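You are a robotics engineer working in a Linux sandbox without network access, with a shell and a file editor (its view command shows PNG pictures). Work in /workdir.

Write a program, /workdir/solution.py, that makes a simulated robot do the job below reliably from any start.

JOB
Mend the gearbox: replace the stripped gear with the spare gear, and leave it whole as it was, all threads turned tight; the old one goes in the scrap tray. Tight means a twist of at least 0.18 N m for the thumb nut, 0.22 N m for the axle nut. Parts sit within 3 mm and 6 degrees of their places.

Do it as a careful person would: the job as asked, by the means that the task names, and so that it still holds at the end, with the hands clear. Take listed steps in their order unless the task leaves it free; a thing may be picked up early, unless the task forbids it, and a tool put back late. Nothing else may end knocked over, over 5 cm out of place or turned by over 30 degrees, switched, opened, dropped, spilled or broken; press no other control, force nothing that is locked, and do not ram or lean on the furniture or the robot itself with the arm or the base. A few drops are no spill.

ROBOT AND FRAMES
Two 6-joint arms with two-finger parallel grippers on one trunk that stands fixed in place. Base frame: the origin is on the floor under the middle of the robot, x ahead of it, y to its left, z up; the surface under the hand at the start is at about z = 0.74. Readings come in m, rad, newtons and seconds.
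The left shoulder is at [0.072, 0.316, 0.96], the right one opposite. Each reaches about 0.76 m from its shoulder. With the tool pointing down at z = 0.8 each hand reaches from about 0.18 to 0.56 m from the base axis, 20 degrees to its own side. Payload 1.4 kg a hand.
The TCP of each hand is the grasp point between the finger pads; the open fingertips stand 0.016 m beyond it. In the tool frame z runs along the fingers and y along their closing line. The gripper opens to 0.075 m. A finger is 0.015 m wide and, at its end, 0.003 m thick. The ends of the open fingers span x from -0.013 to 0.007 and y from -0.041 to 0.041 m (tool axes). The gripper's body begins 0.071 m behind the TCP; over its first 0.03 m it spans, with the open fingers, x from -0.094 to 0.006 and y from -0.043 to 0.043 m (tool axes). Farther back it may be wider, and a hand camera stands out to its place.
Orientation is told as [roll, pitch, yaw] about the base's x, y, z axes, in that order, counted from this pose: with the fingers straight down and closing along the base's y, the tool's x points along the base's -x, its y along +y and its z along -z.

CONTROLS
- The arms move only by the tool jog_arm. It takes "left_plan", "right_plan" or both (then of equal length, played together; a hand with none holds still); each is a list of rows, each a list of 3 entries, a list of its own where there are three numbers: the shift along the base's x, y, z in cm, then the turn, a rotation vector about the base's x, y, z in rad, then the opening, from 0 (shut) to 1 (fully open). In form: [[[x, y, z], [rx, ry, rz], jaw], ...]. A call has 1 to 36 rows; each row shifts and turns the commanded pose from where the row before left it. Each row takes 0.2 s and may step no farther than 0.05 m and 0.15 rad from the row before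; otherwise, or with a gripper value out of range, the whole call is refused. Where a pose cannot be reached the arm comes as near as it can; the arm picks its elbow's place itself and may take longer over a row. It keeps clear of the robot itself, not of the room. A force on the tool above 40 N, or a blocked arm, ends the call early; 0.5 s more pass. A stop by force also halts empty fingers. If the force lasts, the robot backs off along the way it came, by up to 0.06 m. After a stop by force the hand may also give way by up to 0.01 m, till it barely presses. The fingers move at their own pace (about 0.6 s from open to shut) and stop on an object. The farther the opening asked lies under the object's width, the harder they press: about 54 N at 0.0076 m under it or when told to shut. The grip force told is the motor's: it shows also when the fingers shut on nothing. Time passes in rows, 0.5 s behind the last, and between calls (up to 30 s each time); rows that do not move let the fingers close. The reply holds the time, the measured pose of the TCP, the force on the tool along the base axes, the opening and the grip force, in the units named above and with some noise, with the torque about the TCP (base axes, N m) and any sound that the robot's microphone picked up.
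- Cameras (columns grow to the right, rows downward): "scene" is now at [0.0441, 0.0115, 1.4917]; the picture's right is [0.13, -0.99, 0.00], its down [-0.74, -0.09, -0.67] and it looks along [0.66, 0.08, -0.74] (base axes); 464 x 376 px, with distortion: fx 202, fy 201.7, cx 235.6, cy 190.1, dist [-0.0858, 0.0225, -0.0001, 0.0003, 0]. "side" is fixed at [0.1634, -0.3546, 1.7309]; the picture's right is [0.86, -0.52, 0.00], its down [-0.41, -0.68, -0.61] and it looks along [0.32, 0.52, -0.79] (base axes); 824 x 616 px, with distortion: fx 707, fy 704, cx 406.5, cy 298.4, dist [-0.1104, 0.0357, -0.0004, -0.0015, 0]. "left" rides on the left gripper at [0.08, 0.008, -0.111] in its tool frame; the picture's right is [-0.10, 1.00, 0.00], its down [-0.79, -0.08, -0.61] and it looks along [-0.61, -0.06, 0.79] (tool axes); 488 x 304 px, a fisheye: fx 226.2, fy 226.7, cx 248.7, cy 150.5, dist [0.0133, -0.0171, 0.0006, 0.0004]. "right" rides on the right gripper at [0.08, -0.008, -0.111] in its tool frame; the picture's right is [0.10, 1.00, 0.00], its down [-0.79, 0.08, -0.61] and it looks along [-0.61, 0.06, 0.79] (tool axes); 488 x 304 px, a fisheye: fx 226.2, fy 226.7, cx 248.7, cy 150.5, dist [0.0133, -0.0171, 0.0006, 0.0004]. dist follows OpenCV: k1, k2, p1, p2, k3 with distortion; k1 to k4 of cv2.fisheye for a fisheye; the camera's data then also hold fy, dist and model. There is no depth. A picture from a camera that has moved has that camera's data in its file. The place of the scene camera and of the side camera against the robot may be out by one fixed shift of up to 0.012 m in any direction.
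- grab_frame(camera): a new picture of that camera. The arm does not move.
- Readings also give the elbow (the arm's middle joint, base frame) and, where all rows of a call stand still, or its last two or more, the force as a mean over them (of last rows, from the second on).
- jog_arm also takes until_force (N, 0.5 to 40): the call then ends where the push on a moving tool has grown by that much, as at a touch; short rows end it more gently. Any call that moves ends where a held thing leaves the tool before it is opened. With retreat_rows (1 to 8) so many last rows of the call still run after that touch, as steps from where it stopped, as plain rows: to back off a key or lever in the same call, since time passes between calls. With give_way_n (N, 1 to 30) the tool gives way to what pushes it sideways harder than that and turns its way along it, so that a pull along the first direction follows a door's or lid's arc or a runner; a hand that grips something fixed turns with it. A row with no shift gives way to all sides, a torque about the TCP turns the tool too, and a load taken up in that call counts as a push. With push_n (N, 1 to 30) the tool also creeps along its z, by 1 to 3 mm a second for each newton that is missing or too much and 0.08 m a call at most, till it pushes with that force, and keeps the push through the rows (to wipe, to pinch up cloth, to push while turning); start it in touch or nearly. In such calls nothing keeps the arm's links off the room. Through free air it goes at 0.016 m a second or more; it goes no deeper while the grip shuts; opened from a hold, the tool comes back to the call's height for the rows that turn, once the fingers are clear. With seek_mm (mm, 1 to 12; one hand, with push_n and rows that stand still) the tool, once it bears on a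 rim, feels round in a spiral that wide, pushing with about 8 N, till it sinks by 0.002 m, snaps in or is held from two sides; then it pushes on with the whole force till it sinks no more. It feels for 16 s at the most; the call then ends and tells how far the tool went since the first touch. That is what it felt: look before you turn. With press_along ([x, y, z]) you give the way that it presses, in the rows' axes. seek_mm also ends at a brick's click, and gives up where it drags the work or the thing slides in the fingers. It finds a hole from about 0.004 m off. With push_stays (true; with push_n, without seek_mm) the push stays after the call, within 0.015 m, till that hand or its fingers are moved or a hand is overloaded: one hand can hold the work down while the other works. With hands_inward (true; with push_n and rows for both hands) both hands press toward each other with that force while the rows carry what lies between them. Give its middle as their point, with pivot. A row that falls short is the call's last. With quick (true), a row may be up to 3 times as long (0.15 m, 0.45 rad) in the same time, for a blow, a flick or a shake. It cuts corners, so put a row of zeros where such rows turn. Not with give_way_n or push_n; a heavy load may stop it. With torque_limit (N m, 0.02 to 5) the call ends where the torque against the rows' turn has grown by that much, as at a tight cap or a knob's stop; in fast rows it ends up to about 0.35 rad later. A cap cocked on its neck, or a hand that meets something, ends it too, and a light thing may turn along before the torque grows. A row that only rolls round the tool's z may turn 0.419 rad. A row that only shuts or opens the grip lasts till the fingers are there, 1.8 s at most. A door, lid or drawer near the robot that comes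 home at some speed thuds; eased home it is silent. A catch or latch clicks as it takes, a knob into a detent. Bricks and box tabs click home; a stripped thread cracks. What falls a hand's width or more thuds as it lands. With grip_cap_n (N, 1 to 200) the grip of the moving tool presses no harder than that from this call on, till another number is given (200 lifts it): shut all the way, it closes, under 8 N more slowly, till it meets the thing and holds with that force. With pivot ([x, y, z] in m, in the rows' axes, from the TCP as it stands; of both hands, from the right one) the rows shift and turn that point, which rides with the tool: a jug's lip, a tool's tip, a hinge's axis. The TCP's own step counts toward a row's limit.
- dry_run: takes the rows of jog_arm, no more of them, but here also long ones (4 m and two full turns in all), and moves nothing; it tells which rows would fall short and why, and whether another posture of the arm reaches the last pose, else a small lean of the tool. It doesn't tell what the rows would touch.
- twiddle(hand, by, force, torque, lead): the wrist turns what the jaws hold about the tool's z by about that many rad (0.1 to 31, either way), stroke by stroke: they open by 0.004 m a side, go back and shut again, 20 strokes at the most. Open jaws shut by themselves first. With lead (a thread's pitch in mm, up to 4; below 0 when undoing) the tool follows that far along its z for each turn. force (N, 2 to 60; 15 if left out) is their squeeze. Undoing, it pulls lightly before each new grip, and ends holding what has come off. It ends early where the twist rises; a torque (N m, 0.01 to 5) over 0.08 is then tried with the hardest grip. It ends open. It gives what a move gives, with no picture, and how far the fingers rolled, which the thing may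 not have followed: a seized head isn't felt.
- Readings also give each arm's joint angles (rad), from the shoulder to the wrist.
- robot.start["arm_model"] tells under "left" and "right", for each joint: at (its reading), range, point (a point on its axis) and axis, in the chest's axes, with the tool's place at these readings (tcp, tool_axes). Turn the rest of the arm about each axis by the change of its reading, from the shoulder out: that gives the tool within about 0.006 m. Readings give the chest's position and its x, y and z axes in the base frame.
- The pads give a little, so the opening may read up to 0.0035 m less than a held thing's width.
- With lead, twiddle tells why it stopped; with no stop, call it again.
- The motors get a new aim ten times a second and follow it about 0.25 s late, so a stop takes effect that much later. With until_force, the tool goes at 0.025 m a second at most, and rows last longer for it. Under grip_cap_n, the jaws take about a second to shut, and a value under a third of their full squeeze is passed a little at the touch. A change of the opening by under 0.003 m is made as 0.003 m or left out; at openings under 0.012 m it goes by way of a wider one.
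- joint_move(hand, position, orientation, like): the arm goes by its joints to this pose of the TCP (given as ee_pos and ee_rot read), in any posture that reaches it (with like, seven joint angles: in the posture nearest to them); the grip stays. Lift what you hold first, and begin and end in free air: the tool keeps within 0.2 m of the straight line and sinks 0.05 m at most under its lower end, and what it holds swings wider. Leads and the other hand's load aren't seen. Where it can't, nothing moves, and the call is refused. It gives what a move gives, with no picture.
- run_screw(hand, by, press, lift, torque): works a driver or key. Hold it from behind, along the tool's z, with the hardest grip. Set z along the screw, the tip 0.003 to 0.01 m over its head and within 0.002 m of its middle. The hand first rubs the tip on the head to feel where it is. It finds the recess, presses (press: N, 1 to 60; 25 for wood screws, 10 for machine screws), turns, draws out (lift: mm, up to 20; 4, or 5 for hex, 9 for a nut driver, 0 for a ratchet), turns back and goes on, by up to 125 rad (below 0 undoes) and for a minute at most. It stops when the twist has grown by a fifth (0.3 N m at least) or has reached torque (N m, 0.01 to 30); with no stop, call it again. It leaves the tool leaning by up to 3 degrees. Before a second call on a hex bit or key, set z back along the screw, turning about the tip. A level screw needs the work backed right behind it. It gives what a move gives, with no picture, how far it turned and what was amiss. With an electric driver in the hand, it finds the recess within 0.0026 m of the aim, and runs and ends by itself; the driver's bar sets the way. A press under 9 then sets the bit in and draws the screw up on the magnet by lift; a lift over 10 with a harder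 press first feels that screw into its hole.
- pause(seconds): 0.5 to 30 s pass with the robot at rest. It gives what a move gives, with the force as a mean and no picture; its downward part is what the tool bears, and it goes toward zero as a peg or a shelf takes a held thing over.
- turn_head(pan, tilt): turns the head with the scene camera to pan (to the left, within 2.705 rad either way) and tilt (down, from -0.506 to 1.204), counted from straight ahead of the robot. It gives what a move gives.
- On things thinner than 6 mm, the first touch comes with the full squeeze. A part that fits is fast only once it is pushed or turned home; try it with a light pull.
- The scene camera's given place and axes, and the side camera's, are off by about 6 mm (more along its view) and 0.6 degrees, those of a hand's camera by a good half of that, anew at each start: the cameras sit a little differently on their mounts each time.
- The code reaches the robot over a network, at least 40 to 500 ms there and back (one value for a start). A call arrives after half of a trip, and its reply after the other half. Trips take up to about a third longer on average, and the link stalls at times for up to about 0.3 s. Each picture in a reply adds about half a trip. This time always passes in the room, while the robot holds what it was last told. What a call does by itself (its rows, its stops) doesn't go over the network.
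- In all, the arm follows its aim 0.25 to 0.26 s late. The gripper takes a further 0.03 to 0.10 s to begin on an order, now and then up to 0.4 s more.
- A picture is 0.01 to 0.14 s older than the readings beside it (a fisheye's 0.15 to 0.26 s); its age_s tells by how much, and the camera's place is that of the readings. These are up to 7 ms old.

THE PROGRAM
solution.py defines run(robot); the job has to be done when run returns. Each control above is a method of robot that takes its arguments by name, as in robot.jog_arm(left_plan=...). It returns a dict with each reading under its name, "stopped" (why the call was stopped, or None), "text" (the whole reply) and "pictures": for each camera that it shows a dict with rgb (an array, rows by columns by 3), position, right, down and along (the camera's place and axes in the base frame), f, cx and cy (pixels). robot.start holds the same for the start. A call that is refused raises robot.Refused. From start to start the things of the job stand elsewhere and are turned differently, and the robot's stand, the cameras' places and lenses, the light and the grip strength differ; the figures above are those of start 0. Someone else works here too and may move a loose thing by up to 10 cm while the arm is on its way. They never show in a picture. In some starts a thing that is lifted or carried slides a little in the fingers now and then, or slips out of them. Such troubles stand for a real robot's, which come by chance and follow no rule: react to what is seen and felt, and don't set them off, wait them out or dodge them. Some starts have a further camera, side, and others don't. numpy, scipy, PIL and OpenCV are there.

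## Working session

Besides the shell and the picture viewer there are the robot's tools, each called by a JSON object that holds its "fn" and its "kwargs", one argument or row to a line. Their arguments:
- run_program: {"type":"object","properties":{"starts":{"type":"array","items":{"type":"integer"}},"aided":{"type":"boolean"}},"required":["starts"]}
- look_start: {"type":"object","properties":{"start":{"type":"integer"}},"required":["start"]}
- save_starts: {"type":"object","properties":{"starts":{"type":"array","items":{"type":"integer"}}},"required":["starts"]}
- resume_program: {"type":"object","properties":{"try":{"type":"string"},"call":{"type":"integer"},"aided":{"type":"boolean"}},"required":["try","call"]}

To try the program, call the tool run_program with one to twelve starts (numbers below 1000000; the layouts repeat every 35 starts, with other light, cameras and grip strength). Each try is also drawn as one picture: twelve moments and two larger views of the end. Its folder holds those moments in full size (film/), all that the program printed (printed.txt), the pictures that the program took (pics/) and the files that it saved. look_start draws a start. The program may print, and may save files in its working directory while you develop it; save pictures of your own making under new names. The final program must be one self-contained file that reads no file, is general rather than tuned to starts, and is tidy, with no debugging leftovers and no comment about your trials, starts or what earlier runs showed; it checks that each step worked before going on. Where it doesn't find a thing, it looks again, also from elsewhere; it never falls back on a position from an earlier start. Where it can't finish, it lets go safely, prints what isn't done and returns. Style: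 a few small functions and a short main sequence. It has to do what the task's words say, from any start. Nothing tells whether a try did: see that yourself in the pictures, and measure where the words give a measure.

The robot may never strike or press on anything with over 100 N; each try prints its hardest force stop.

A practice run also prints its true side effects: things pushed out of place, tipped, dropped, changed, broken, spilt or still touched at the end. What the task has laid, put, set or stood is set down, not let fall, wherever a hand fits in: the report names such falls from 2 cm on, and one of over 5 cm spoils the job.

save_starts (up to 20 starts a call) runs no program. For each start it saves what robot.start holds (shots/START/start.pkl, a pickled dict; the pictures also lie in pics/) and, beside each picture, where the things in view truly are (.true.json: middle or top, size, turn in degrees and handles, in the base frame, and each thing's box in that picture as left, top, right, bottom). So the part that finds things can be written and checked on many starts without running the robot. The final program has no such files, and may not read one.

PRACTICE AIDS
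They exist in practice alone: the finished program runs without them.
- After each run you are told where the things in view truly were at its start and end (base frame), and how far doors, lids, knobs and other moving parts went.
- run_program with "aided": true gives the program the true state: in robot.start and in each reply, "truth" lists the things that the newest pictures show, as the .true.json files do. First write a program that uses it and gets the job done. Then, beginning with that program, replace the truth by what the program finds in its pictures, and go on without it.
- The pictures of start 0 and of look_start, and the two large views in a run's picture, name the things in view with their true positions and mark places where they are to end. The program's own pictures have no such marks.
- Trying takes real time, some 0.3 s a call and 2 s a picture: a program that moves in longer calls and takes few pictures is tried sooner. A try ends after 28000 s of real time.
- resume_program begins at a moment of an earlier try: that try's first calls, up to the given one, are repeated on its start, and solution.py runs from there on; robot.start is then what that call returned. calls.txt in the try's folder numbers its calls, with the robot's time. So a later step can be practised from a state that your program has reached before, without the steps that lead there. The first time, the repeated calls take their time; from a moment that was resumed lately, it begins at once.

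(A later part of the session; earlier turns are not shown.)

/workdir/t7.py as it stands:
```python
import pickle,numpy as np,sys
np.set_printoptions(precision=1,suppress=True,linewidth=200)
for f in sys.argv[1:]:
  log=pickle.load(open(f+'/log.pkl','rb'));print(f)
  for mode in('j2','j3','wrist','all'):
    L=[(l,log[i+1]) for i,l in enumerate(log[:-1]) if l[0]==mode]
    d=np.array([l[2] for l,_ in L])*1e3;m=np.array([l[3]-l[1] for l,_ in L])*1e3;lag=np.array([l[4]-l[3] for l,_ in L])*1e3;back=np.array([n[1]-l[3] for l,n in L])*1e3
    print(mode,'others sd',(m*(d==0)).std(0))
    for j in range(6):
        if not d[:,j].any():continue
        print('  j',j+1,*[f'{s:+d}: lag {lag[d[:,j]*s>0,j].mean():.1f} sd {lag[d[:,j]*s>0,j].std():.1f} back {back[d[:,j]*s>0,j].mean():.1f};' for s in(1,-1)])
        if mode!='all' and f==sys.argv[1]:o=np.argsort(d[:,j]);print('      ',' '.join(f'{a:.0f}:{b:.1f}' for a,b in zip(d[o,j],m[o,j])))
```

{"fn": "run_program", "kwargs": {
  "starts": [3,25],
  "aided": true
}}

```text
start 3: the program ran to its end; ended at 400 s after 245 calls; force stops 0; side effects: none; picture: runs/008_start3/film.png
truly, at the start (base frame, m): spare gear middle [0.459, 0.18, 0.754], turned -82.0 degrees; output gear middle [0.457, 0.4, 0.827], turned -90.0 degrees; drive wheel middle [0.457, 0.4, 0.854], turned -90.0 degrees; bearing bridge middle [0.457, 0.367, 0.809], turned -90.0 degrees; spacer middle [0.457, 0.4, 0.877], turned -90.0 degrees; thumb nut middle [0.457, 0.448, 0.821], turned -90.0 degrees; thumb nut middle [0.457, 0.287, 0.821], turned -90.0 degrees; axle nut middle [0.457, 0.4, 0.891], turned -90.0 degrees; stripped gear middle [0.457, 0.357, 0.786], turned -90.0 degrees; scrap tray top [0.589, -0.101, 0.744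], turned -124.0 degrees; scrap tray middle [0.589, -0.101, 0.754], turned -124.0 degrees
truly, at the end (base frame, m): spare gear middle [0.459, 0.18, 0.754], turned -82.0 degrees; output gear middle [0.457, 0.4, 0.827], turned -90.0 degrees; drive wheel middle [0.457, 0.4, 0.854], turned -90.0 degrees; bearing bridge middle [0.457, 0.367, 0.809], turned -90.0 degrees; spacer middle [0.457, 0.4, 0.877], turned -90.0 degrees; thumb nut middle [0.457, 0.448, 0.821], turned -90.0 degrees; thumb nut middle [0.457, 0.287, 0.821], turned -90.0 degrees; axle nut middle [0.457, 0.4, 0.891], turned -90.0 degrees; stripped gear middle [0.457, 0.357, 0.786], turned -90.0 degrees; scrap tray top [0.589, -0.101, 0.744], turned -124.0 degrees; scrap tray middle [0.589, -0.101, 0.754], turned -124.0 degrees; leaflet middle [0.777, 0.316, 0.873], turned -84.0 degrees

start 25: the program ran to its end; ended at 418 s after 245 calls; force stops 0; side effects: none; picture: runs/008_start25/film.png
truly, at the start (base frame, m): spare gear middle [0.546, 0.277, 0.754], turned -91.0 degrees; output gear middle [0.457, 0.35, 0.827], turned -90.0 degrees; drive wheel middle [0.457, 0.35, 0.854], turned -90.0 degrees; bearing bridge middle [0.457, 0.317, 0.809], turned -90.0 degrees; spacer middle [0.457, 0.35, 0.877], turned -90.0 degrees; thumb nut middle [0.457, 0.398, 0.821], turned -90.0 degrees; thumb nut middle [0.457, 0.237, 0.821], turned -90.0 degrees; axle nut middle [0.457, 0.35, 0.891], turned -90.0 degrees; stripped gear middle [0.457, 0.307, 0.786], turned -90.0 degrees; scrap tray top [0.483, -0.12, 0.744], turned -109.0 degrees; scrap tray middle [0.483, -0.12, 0.754], turned -109.0 degrees
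truly, at the end (base frame, m): spare gear middle [0.546, 0.277, 0.754], turned -91.0 degrees; output gear middle [0.457, 0.35, 0.827], turned -90.0 degrees; drive wheel middle [0.457, 0.35, 0.854], turned -90.0 degrees; bearing bridge middle [0.457, 0.317, 0.809], turned -90.0 degrees; spacer middle [0.457, 0.35, 0.877], turned -90.0 degrees; thumb nut middle [0.457, 0.398, 0.821], turned -90.0 degrees; thumb nut middle [0.457, 0.237, 0.821], turned -90.0 degrees; axle nut middle [0.457, 0.35, 0.891], turned -90.0 degrees; stripped gear middle [0.457, 0.307, 0.786], turned -90.0 degrees; scrap tray top [0.483, -0.12, 0.744], turned -109.0 degrees; scrap tray middle [0.483, -0.12, 0.754], turned -109.0 degrees; leaflet middle [0.762, 0.235, 0.873], turned -104.0 degrees
```

```bash
cd /workdir; python3 t7.py runs/008_start3 runs/008_start25
```

```text
runs/008_start3
j2 others sd [1.  0.  1.4 1.1 0.7 0.6]
  j 2 +1: lag 27.3 sd 2.8 back -0.8; -1: lag -33.9 sd 3.8 back 1.1;
       -19:-8.7 -19:-7.7 -19:-4.5 -18:-6.8 -18:-3.8 -16:-9.0 -13:-7.1 -10:-1.9 -9:-1.8 -9:-0.9 -9:-1.3 -9:-1.8 -8:-2.0 -7:-1.8 -6:-1.9 -6:-1.8 -4:-1.5 -4:-1.1 -3:-1.0 -3:-1.9 -3:-1.7 5:9.9 6:6.6 13:11.9 14:12.9 14:14.2 14:11.0 15:9.2 19:19.8 19:20.1
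j3 others sd [0.9 0.5 0.  0.7 0.6 0.5]
  j 3 +1: lag 10.2 sd 3.0 back -0.2; -1: lag -16.0 sd 3.4 back 0.4;
       -23:-33.0 -21:-26.7 -21:-27.7 -18:-24.0 -13:-16.5 -9:-11.6 -7:-10.1 -5:-5.5 -5:-2.9 3:11.0 3:13.6 6:15.6 7:18.0 10:19.7 10:16.3 11:17.1 11:17.9 11:21.3 12:22.0 12:18.5 12:22.5 14:20.7 14:26.7 15:18.9 15:29.0 17:29.0 18:25.8 18:29.7 19:33.2 25:41.4
wrist others sd [0.8 0.4 0.5 0.  0.  0.6]
  j 4 +1: lag 19.4 sd 4.2 back -2.5; -1: lag -19.8 sd 3.6 back 0.9;
       -12:-7.7 -11:-19.0 -10:-13.9 -10:-11.0 -8:-11.8 -8:-13.8 -5:-2.6 -5:-4.5 -4:-2.9 -4:-8.0 -3:-8.8 -1:-2.3 1:8.2 1:1.7 2:3.3 3:3.0 4:10.5 5:6.7 6:15.5 6:12.4 7:14.6 8:16.4 8:3.4 9:13.3 9:8.6 9:7.8 9:4.3 9:12.7 10:9.4 10:10.8
  j 5 +1: lag 16.5 sd 2.2 back -1.9; -1: lag -16.1 sd 2.4 back 2.0;
       -12:-13.1 -12:-7.5 -11:-13.0 -11:-7.8 -11:-8.8 -9:-7.5 -9:-3.8 -7:-4.0 -6:-8.9 -6:-7.6 -6:-7.4 -5:-7.2 -5:-7.7 -4:-7.2 -4:-3.8 -3:-2.7 -2:-2.2 -1:-2.1 2:2.6 3:3.3 4:2.1 7:8.4 7:10.5 8:8.6 9:7.7 10:10.0 10:7.6 11:6.9 12:8.5 12:14.0
all others sd [0. 0. 0. 0. 0. 0.]
  j 1 +1: lag 9.2 sd 1.4 back -1.2; -1: lag -9.4 sd 1.1 back 1.5;
  j 2 +1: lag 29.4 sd 3.7 back -0.9; -1: lag -37.7 sd 3.5 back 0.5;
  j 3 +1: lag 10.6 sd 3.7 back -0.2; -1: lag -20.7 sd 8.5 back 1.2;
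  j 4 +1: lag 19.1 sd 6.1 back -2.4; -1: lag -17.8 sd 4.8 back 0.2;
  j 5 +1: lag 16.0 sd 1.9 back -1.5; -1: lag -16.0 sd 1.4 back 1.9;
  j 6 +1: lag 12.4 sd 1.8 back -0.7; -1: lag -13.5 sd 1.9 back 0.6;
runs/008_start25
j2 others sd [1.2 0.  1.6 1.8 0.8 0.5]
  j 2 +1: lag 29.4 sd 4.4 back -0.6; -1: lag -35.4 sd 5.0 back 1.3;
j3 others sd [0.7 1.2 0.  1.1 0.7 0.6]
  j 3 +1: lag 10.6 sd 4.0 back 0.8; -1: lag -14.2 sd 4.3 back -0.7;
wrist others sd [0.9 0.4 0.5 0.  0.  0.7]
  j 4 +1: lag 19.7 sd 3.4 back -2.6; -1: lag -20.0 sd 3.4 back 1.8;
  j 5 +1: lag 15.3 sd 2.6 back -2.3; -1: lag -16.8 sd 2.2 back 1.5;
all others sd [0. 0. 0. 0. 0. 0.]
  j 1 +1: lag 9.8 sd 1.1 back -1.1; -1: lag -9.4 sd 1.6 back 1.5;
  j 2 +1: lag 27.8 sd 2.4 back -0.9; -1: lag -38.0 sd 2.3 back 1.7;
  j 3 +1: lag 13.7 sd 4.8 back 1.4; -1: lag -17.7 sd 5.9 back -0.1;
  j 4 +1: lag 19.1 sd 4.8 back -2.1; -1: lag -18.7 sd 4.8 back 0.6;
  j 5 +1: lag 16.5 sd 2.3 back -2.8; -1: lag -17.5 sd 2.4 back 1.0;
  j 6 +1: lag 11.7 sd 2.6 back -0.9; -1: lag -12.3 sd 2.1 back 1.2;
```

```bash
cd /workdir; ls; wc -l *.py
```

```text
__pycache__
arm.py
dbg.py
devlog.py
fitfinger.py
kin.py
list.txt
model0.py
mont.py
mounts.pkl
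parts.py
pics
runs
shapefit.py
shots
solution.py
start0
t1.py
t2.py
t3.py
t4.py
t5.py
t6.py
t7.py
tmp
tools_list.py
tools_list2.py
vis.py
  160 arm.py
   15 dbg.py
   11 devlog.py
   57 fitfinger.py
   35 kin.py
   29 model0.py
   16 mont.py
   21 parts.py
   34 shapefit.py
   17 solution.py
   17 t1.py
   16 t2.py
   32 t3.py
   30 t4.py
   34 t5.py
   13 t6.py
   12 t7.py
   10 tools_list.py
    9 tools_list2.py
  278 vis.py
  846 total
```

```bash
cd /workdir; cat vis.py
```

```text
import cv2
import numpy as np
from scipy.spatial.transform import Rotation as Rot

TABLE_Z = 0.74
TABLE_RGB = np.array([105., 135., 155.])
TABLE, RED, YELLOW, BLUE, BLACK, METAL, WHITE, BROWN, BRASS, ANY = range(10)


def rotation(vector):
    return cv2.Rodrigues(np.asarray(vector, float))[0]


def rotvec(R):
    return Rot.from_matrix(R).as_rotvec()


def pose(p=(0, 0, 0), R=np.eye(3)):
    T = np.eye(4)
    T[:3, :3], T[:3, 3] = R, p
    return T


def upright(p, yaw=0.0):
    return pose(p, rotation([0, 0, yaw]))


def apply(T, X):
    return X @ T[:3, :3].T + T[:3, 3]


def inv(T):
    return np.linalg.inv(T)


def unit(v):
    return v / np.linalg.norm(v, axis=-1, keepdims=True)


def twist(d, pivot):
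    """The motion that shifts pivot by d[:3] and turns about it by d[3:]."""
    R = rotation(d[3:])
    return pose(pivot + d[:3] - R @ pivot, R)


def ramp(x, low, high):
    return np.clip((x - low) / (high - low), 0, 1)


def sample(image, uv):
    uv = uv.astype(np.float32)
    return cv2.remap(image, uv[..., 0], uv[..., 1], cv2.INTER_LINEAR, borderMode=cv2.BORDER_REPLICATE)


class View:
    def __init__(self, pic):
        self.pic = pic
        R = np.array([pic['right'], pic['down'], pic['along']]).T
        self.T = pose(pic['position'], Rot.from_matrix(R).as_matrix())
        self.f = np.array([pic['f'], pic.get('fy', pic['f'])])
        self.c = np.array([pic['cx'], pic['cy']])
        self.k = np.asarray(pic['dist'], float)
        self.fisheye = pic.get('model') == 'fisheye'
        raw = pic['rgb'].astype(np.float32)
        self.size = np.array(raw.shape[1::-1])
        self.rgb = (raw * (TABLE_RGB / table_colour(raw))).astype(np.float32)
        smooth = cv2.GaussianBlur(self.rgb, (0, 0), 0.6)
        self.dx = cv2.Scharr(smooth, cv2.CV_32F, 1, 0) / 32
        self.dy = cv2.Scharr(smooth, cv2.CV_32F, 0, 1) / 32
        self.likeness = likeness(smooth)
        self.free = np.ones(raw.shape[:2], np.uint8)
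        if self.fisheye:
            lit = cv2.GaussianBlur(raw.max(2), (0, 0), 2) > 8
            v, u = np.indices(lit.shape)
            self.free = (lit | (np.hypot(u - self.c[0], v - self.c[1]) < 0.9 * self.f[0])).astype(np.uint8)
            self.free = cv2.erode(self.free, np.ones((9, 9), np.uint8))

    def project(self, X):
        P = (X - self.T[:3, 3]) @ self.T[:3, :3]
        r = np.hypot(P[..., 0], P[..., 1]) + 1e-12
        if self.fisheye:
            a = np.arctan2(r, P[..., 2])
            d = a * (1 + sum(k * np.minimum(a, 1.3) ** (2 * i + 2) for i, k in enumerate(self.k)))
        else:
            a = r / np.maximum(P[..., 2], 1e-3)
            d = a * (1 + self.k[0] * a ** 2 + self.k[1] * a ** 4)
        return P[..., :2] * (d / r)[..., None] * self.f + self.c

    def rays(self, uv):
        m = (uv - self.c) / self.f
        d = np.hypot(m[..., 0], m[..., 1]) + 1e-12
        a, terms = d, self.k if self.fisheye else self.k[:2]
        for _ in range(8):
            a = d / (1 + sum(k * a ** (2 * i + 2) for i, k in enumerate(terms)))
        a = a if self.fisheye else np.arctan(a)
        local = np.concatenate([m * (np.sin(a) / d)[..., None], np.cos(a)[..., None]], -1)
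        return local @ self.T[:3, :3].T

    def on_plane(self, uv, z):
        d = self.rays(np.asarray(uv, float))
        return self.T[:3, 3] + d * ((z - self.T[2, 3]) / np.minimum(d[..., 2], -1e-6))[..., None]

    def is_free(self, uv):
        inside = np.all((uv > 2) & (uv < self.size - 3), -1)
        ij = np.clip(np.round(uv).astype(int), 0, self.size - 1)
        return inside & (self.free[ij[..., 1], ij[..., 0]] > 0)


def table_colour(raw):
    px = cv2.GaussianBlur(raw, (0, 0), 2).reshape(-1, 3) + 1
    blue = np.log(px[:, 2] / px[:, 0])
    lit = px[:, 1] > 0.6 * np.percentile(px[:, 1], 75)
    top = np.percentile(blue[lit], 85)
    return np.median(px[lit & (np.abs(blue - top) < 0.08)], 0)


def likeness(rgb):
    """How well each pixel fits each material, from 0 to 1."""
    r, g, b = np.log(np.moveaxis(np.maximum(rgb, 0), -1, 0) + 6)
    light = np.exp(g)
    cool = b - r
    red = ramp(r - g, 0.25, 0.55) * ramp(g - b, 0.7, 0.4)
    yellow = ramp(g - b, 0.3, 0.65) * ramp(r - g, 0.75, 0.5)
    blue = ramp(cool, 0.52, 0.75)
    table = ramp(cool, 0.12, 0.27) * ramp(cool, 0.68, 0.52) * ramp(light, 30, 60)
    plain = (1 - red) * (1 - yellow) * (1 - blue)
    black = ramp(light, 100, 65) * plain
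    white = ramp(light, 70, 130) * ramp(cool, 0.28, 0.15) * plain
    brown = ramp(-cool, 0.1, 0.35) * (1 - red)
    brass = np.maximum(ramp(-cool, 0.05, 0.4) * ramp(r - g, 0.9, 0.55), 0.3 * black)
    return np.stack([table, red, yellow, blue, black, 0.3 + 0.7 * plain, white, brown, brass, np.ones_like(r)], -1)


class Solid:
    """An upright box (size is a pair) or tube (size is a radius); lengths are given in mm."""

    def __init__(self, material, x, y, size, z0, z1, bore=0.0, edges='tbs', yaw=0.0, lobes=None):
        self.material, self.edges, self.lobes = material, edges, lobes
        self.T = upright([x / 1e3, y / 1e3, 0], yaw)
        self.half = np.array(size) / 1e3
        self.z, self.bore = np.array([z0, z1]) / 1e3, bore / 1e3

    def hit(self, o, d):
        """Distance along each ray from o to this solid, both in the solid's frame."""
        d = np.where(np.abs(d) < 1e-9, 1e-9, d)
        near, far = np.sort((self.z[:, None] - o[2]) / d[:, 2], 0)
        if self.half.ndim:
            for i in (0, 1):
                a, b = np.sort((np.array([-1, 1])[:, None] * self.half[i] - o[i]) / d[:, i], 0)
                near, far = np.maximum(near, a), np.minimum(far, b)
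        else:
            flat = d[:, 0] ** 2 + d[:, 1] ** 2
            mid = -(d[:, :2] @ o[:2]) / flat
            off = o[:2] @ o[:2] - mid ** 2 * flat
            chord = np.sqrt(np.maximum(self.half ** 2 - off, 0) / flat)
            near, far = np.maximum(near, mid - chord), np.minimum(far, mid + chord)
            chord = np.sqrt(np.maximum(self.bore ** 2 - off, 0) / flat)
            near = np.where(np.abs(near - mid) < chord, mid + chord, near)
        return np.where((near < far) & (near > 0), near, np.inf)

    def lines(self, o, step=0.002):
        """Polylines along the edges that show from o."""
        if self.half.ndim:
            corners = self.half * np.array([[1, 1], [-1, 1], [-1, -1], [1, -1]])
            outline = [between(corners[i - 1], corners[i], step) for i in range(4)]
        else:
            outline = [circle(self.half, step, self.lobes)]
            spread = np.arccos(min(1.0, self.half / np.hypot(*o[:2])))
            a = np.arctan2(o[1], o[0]) + np.array([-spread, spread])
            corners = self.half * np.c_[np.cos(a), np.sin(a)]
        flat = [(line, self.z[1]) for line in outline if 't' in self.edges]
        flat += [(line, self.z[0]) for line in outline if 'b' in self.edges]
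        flat += [(circle(self.bore, step / 2), self.z[1])] if 'h' in self.edges else []
        lines = [np.c_[line, np.full(len(line), z)] for line, z in flat]
        if 's' in self.edges:
            lines += [between(np.r_[c, self.z[0]], np.r_[c, self.z[1]], step) for c in corners]
        return lines


COUNTS = None
def count(n):
    if COUNTS is None: return n
    return COUNTS(n)


def between(a, b, step):
    return np.linspace(a, b, count(max(3, int(np.linalg.norm(b - a) / step))) + 1)


def circle(radius, step, lobes=None):
    a = np.linspace(0, 2 * np.pi, count(max(16, int(2 * np.pi * radius / step))) + 1)
    r = radius + (lobes[1] / 1e3 * np.cos(lobes[0] * a) if lobes else 0 * a)
    return np.c_[r * np.cos(a), r * np.sin(a)]


def cast(placed, origin, rays):
    """Distance to, and material of, the first solid along each ray; placed holds (solid, pose) pairs."""
    depth, material = np.full(len(rays), np.inf), np.full(len(rays), TABLE)
    for solid, T in placed:
        t = solid.hit((origin - T[:3, 3]) @ T[:3, :3], rays @ T[:3, :3])
        material[t < depth] = solid.material
        depth = np.minimum(depth, t)
    return depth, material


def edge_points(placed, eye):
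    lines = [apply(T, line) for solid, T in placed for line in solid.lines((eye - T[:3, 3]) @ T[:3, :3])]
    return np.vstack([(l[1:] + l[:-1]) / 2 for l in lines]), np.vstack([unit(np.diff(l, axis=0)) for l in lines])


def visible_edges(view, placed, others):
    """Edge points of the placed solids that show, their normals in the picture and the materials either side."""
    eye = view.T[:3, 3]
    X, along = edge_points(placed, eye)
    uv = view.project(X)
    tangent = (view.project(X + 1e-4 * along) - uv) * 20
    normal = unit(tangent[:, ::-1] * [-1, 1] + 1e-9)
    index = np.flatnonzero(view.is_free(uv + 2 * normal) & view.is_free(uv - 2 * normal))
    depth, _ = cast(placed + others, eye, unit(X[index] - eye))
    index = index[depth > np.linalg.norm(X[index] - eye, axis=1) - 0.0012]
    sides = [cast(placed + others, eye, view.rays(uv[index] + s * normal[index]))[1] for s in (-1.8, 1.8)]
    weight = np.minimum(np.linalg.norm(tangent[index], axis=1) / 2.5, 1) * np.where(sides[0] == sides[1], 0.4, 1)
    return X[index], normal[index], np.array(sides), weight, index


def find_edges(view, uv, normal, sides, reach):
    """The best few edges across each point: offsets in pixels and scores."""
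    s = np.arange(-reach - 2, reach + 2.1, 0.5)
    grid = uv[:, None] + s[None, :, None] * normal[:, None]
    dx, dy = sample(view.dx, grid), sample(view.dy, grid)
    across = np.linalg.norm(dx * normal[:, :1, None] + dy * normal[:, 1:, None], axis=2)
    total = np.sqrt((dx ** 2 + dy ** 2).sum(2)) + 1e-3
    ij = np.clip(np.round(grid).astype(int), 0, view.size - 1)
    fit = [view.likeness[ij[..., 1], ij[..., 0], m[:, None]] * view.is_free(grid) for m in sides]
    before, here, after = across[:, 3:-5], across[:, 4:-4], across[:, 5:-3]
    score = (here >= before) * (here > after) * ramp(here, 2, 14) * (across / total)[:, 4:-4] ** 4
    score *= (0.05 + fit[0][:, :-8]) * (0.05 + fit[1][:, 8:]) * view.is_free(grid[:, 4:-4])
    wide = across[:, 2:-6], across[:, 6:-2]
    offset = s[4:-4] + np.clip(0.5 * (wide[1] - wide[0]) / np.maximum(2 * here - wide[0] - wide[1], 1e-3), -0.5, 0.5)
    best = np.argsort(-score, 1)[:, :4]
    return np.take_along_axis(offset, best, 1), np.take_along_axis(score, best, 1)


def jacobian(view, X, normal, pivot):
    uv = view.project(X)
    G = np.stack([((view.project(X + 1e-5 * e) - uv) * normal).sum(1) for e in np.eye(3)], 1) / 1e-5
    return np.hstack([G, np.cross(X - pivot, G)])


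def match(offset, score, predicted, sigma):
    """Weight and target offset of each point, given where the model now puts it."""
    p = score * np.exp(-0.5 * ((offset - predicted[:, None]) / sigma) ** 2)
    total = p.sum(1) + 1e-12
    return total / (total + 0.1), (p * offset).sum(1) / total


def align(view, placed, others, pivot, spread, reach=(8, 3, 2)):
    """The motion of the placed solids that lays their edges on the picture's, and the share of edges found.

    spread is the covariance of the motion expected (shift, then turn about pivot)."""
    d, prior = np.zeros(6), np.linalg.inv(spread)
    for r in reach:
        M = twist(d, pivot)
        X, normal, sides, weight, _ = visible_edges(view, [(s, M @ T) for s, T in placed], others)
        if len(X) < 8:
            return np.eye(4), 0.0, prior
        offset, score = find_edges(view, view.project(X), normal, sides, r)
        J, step = jacobian(view, X, normal, pivot + d[:3]), np.zeros(6)
        for sigma in np.repeat(np.geomspace(r / 2, 0.6, 6), 3):
            w, target = match(offset, score, J @ step, sigma)
            Jw = J.T * w * weight / (sigma ** 2 + 1)
            step = np.linalg.solve(Jw @ J + prior, Jw @ target - prior @ d)
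        d = np.r_[d[:3] + step[:3], rotvec(rotation(step[3:]) @ rotation(d[3:]))]
    return twist(d, pivot), (w @ weight) / weight.sum(), Jw @ J + prior


def spread(shift, turn):
    return np.diag(np.r_[np.broadcast_to(shift, 3), np.broadcast_to(turn, 3)] ** 2)
```

```bash
cd /workdir; cat arm.py; cat parts.py
```

```text
from vis import *

DOWN = np.diag([-1., 1., -1.])
JOINTS = [0, 1, 3, 4, 5, 6]
MOUNTS = {'left': pose([.0805, .0078, -.1105], rotation([-.4966, -.5473, 1.6017])),
          'right': pose([.0806, -.0080, -.1115], rotation([-.5335, -.4835, 1.4155]))}


class Failed(Exception):
    """A step that could not be done."""


def hand_pose(p, yaw, lean=0.0):
    """The tool at p, turned by yaw, its fingers leaning away from the camera by lean."""
    return pose(p, rotation([0, 0, yaw]) @ rotation([0, -lean, 0]) @ DOWN)


def shifted(T, d):
    return pose(T[:3, 3] + d, T[:3, :3])


def difference(A, B):
    """Shift and turn that lead from pose B to pose A."""
    return np.r_[A[:3, 3] - B[:3, 3], rotvec(A[:3, :3] @ B[:3, :3].T)]


def moved(T, d):
    return pose(T[:3, 3] + d[:3], rotation(d[3:]) @ T[:3, :3])


class Chain:
    """Kinematics of one arm."""

    def __init__(self, start, side):
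        m, chest = start['arm_model'][side], np.array(start['chest position'])
        self.zero, self.limits = np.array(m['at'])[JOINTS], np.array(m['range'])[JOINTS]
        self.points, self.axes = np.array(m['point'])[JOINTS] + chest, unit(np.array(m['axis'])[JOINTS])
        self.tool = pose(m['tcp'] + chest, Rot.from_matrix(np.array(m['tool_axes']).T).as_matrix())

    def forward(self, q):
        """The tool's pose and the Jacobian."""
        T, points, axes = np.eye(4), [], []
        for point, axis, angle in zip(self.points, self.axes, q - self.zero):
            points.append(apply(T, point))
            axes.append(T[:3, :3] @ axis)
            T = T @ twist(np.r_[0, 0, 0, axis * angle], point)
        T, axes = T @ self.tool, np.array(axes)
        return T, np.vstack([np.cross(axes, T[:3, 3] - points).T, axes.T])

    def inverse(self, T, q, margin=0.0):
        """Joint angles near q that come closest to T, and how far they miss it."""
        weight = np.array([1, 1, 1, .1, .1, .1])
        low, high = self.limits[:, 0] + margin, self.limits[:, 1] - margin
        low[2] = max(low[2], 0.3)
        for _ in range(40):
            here, J = self.forward(q)
            error, J = difference(T, here) * weight, J * weight[:, None]
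            step = np.linalg.solve(J.T @ J + 1e-6 * np.eye(6), J.T @ error)
            J[:, ((q <= low) & (step < 0)) | ((q >= high) & (step > 0))] = 0
            step = np.linalg.solve(J.T @ J + 1e-6 * np.eye(6), J.T @ error)
            if np.abs(step).max() < 1e-5:
                break
            q = np.clip(q + step * min(1, 0.3 / np.abs(step).max()), low, high)
        return q, np.linalg.norm(error)


class Arm:
    """One arm. Poses are true ones: the readings, corrected by what its camera last showed."""

    def __init__(self, robot, side):
        self.robot, self.side, self.chain = robot, side, Chain(robot.start, side)
        self.mount, self.error = MOUNTS[side], np.zeros(6)
        self.lag = np.array([[7, 27, 20, 22, 16, 16]] * 2) / 1e3
        self.jaw = 1.0
        self.read(robot.start)
        self.aim = self.reading

    @property
    def tool(self):
        return moved(self.reading, self.error)

    def read(self, reply):
        self.reply = reply
        get = lambda name: np.array(reply[f'{self.side}_{name}'])
        self.width, self.force, self.torque = float(get('width')), get('wrist_force'), get('torque')
        read = pose(get('ee_pos'), Rot.from_euler('xyz', get('ee_rot')).as_matrix() @ DOWN)
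        q = get('joint angles')[JOINTS]
        T, J = self.chain.forward(q)
        JW = J.T * [100, 100, 100, 1, 1, 1]
        self.q = q + np.linalg.solve(JW @ J + np.eye(6), JW @ difference(read, T))
        self.reading = pose(read[:3, 3], self.chain.forward(self.q)[0][:3, :3])
        return reply

    def call(self, name, **arguments):
        return self.read(getattr(self.robot, name)(**arguments))

    def as_read(self, T):
        return pose(T[:3, 3] - self.error[:3], rotation(-self.error[3:]) @ T[:3, :3])

    def resync(self):
        """Put the command where the arm is, after a call that has moved it by its own rules."""
        self.aim = self.reading
        angles = Rot.from_matrix(self.aim[:3, :3] @ DOWN).as_euler('xyz')
        self.call('joint_move', hand=self.side, position=self.aim[:3, 3].tolist(), orientation=angles.tolist())

    def play(self, aims, **options):
        """Run through these commanded poses, one row each; True unless the call was stopped."""
        rows = []
        for T in aims:
            d = difference(T, self.aim)
            n = int(max(np.linalg.norm(d[:3]) / 0.045, np.linalg.norm(d[3:]) / 0.14)) + 1
            rows += [[(d[:3] * 100 / n).tolist(), (d[3:] / n).tolist(), self.jaw]] * n
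            self.aim = T
        for i in range(0, len(rows), 36):
            reply = self.call('jog_arm', **{self.side + '_plan': rows[i:i + 36]}, **options)
            if reply['stopped'] or 'out of reach' in reply['text']:
                return False
        return True

    def follow(self, path, rest=2, **options):
        """Run along joint angles, each joint led by as much as its friction makes it lag."""
        path = np.array([self.q] + list(path))
        ahead = path[np.minimum(np.arange(1, len(path)) + 1, len(path) - 1)] - path[:-1]
        way, aims = np.zeros(6), []
        for q, step in zip(path[1:], ahead):
            way = np.where(np.abs(step) > 1e-5, np.sign(step), way) * (np.ptp(path, axis=0) > 0.002)
            lead = q + way * np.where(way > 0, self.lag[0], self.lag[1])
            aims.append(self.chain.forward(np.clip(lead, *(self.chain.limits.T + [[0.003], [-0.003]])))[0])
        done = self.play(aims + aims[-1:] * rest, **options)
        return done

    def line(self, T, speed=0.03):
        """Joint angles along the straight way to T, slowing down at its end."""
        d = difference(self.as_read(T), self.reading)
        n = int(1.5 * max(np.linalg.norm(d[:3]) / speed, np.linalg.norm(d[3:]) / 0.12)) + 2
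        path, q = [], self.q
        for s in np.linspace(0, 1, n + 1)[1:]:
            q, miss = self.chain.inverse(moved(self.reading, d * s * s * (3 - 2 * s)), q, 0.03)
            path.append(q)
        return path, miss

    def go(self, T, speed=0.03, **options):
        path, miss = self.line(T, speed)
        if miss > 0.003:
            print('miss', miss)
        done = self.follow(path, **options)
        if not done:
            print('STOP', self.reply['stopped'])
            self.resync()
        return done

    def nudge(self, shift):
        """A small level shift of the TCP by the wrist alone, whose joints move finest."""
        step = np.zeros(6)
        step[3:5] = np.linalg.solve(self.chain.forward(self.q)[1][:2, 3:5], shift[:2])
        self.follow([self.q + step * s for s in (0.5, 1)])

    def grip(self, width, **options):
        self.jaw = float(np.clip(width / 0.075, 0, 1))
        self.play([self.aim] * 2, **options)
from vis import *
S = Solid
SHAPES = {
    'base': [S(METAL, 0, -32.6, (37, 94), 760, 768, edges='t'),
             S(BLACK, 0, -131.7, (34.4, 15), 740, 742, edges='t'), S(BLACK, 0, 66.5, (34.4, 15), 740, 742, edges='t'),
             S(BLACK, 0, -121, (34.4, 5), 740, 760, edges=''), S(BLACK, 0, 56, (34.4, 5), 740, 760, edges=''),
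             *[S(METAL, x, y, 3.6, 742, 743, edges='t') for x in (-22, 22) for y in (-136.4, 71.1)],
             *[S(BRASS, 0, y, 6, 768, 804, edges='') for y in (-113, 47.7)], S(BRASS, 0, -83, 17, 772, 784, edges='')],
    'old gear': [S(BROWN, 0, 0, 27, 0, 12, edges=''), S(BROWN, 0, 0, 15, 12, 29, edges='')],
    'new gear': [S(WHITE, 0, 0, 27, 0, 12, edges=''), S(WHITE, 0, 0, 15, 12, 29, edges='')],
    'output gear': [S(BLACK, 0, 0, 32, 0, 12, edges=''), S(BLACK, 0, 0, 12, 12, 78, edges='')],
    'bridge': [S(RED, 0, -32.7, (21, 94.2), 0.5, 10)],
    'near nut': [S(BRASS, 0, 0, 13.1, 4.5, 15, bore=3.2, edges='tbsh')],
    'wheel': [S(BLACK, 0, 0, 59.9, 4.9, 20.2, bore=49), S(YELLOW, 0, 0, 49, 2, 24.3, bore=44.8, edges='th'),
              S(ANY, 0, 0, 44.8, 2, 19, edges=''), S(YELLOW, 0, 0, 17, 0, 36, edges='')],
    'spacer': [S(METAL, 0, 0, 14.5, 0, 9, edges='')],
    'axle nut': [S(BLUE, 0, 0, 18, 5.7, 18.7, bore=5, edges='tb', lobes=(5, 1.7), yaw=-0.314)],
}
SHAPES['far nut'] = SHAPES['near nut']
SEATS = {'old gear': (0, -.043, .772), 'output gear': (0, 0, .788), 'bridge': (0, 0, .804), 'near nut': (0, -.113, .814),
         'far nut': (0, .0477, .814), 'wheel': (0, 0, .836), 'spacer': (0, 0, .873), 'axle nut': (0, 0, .882)}
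```

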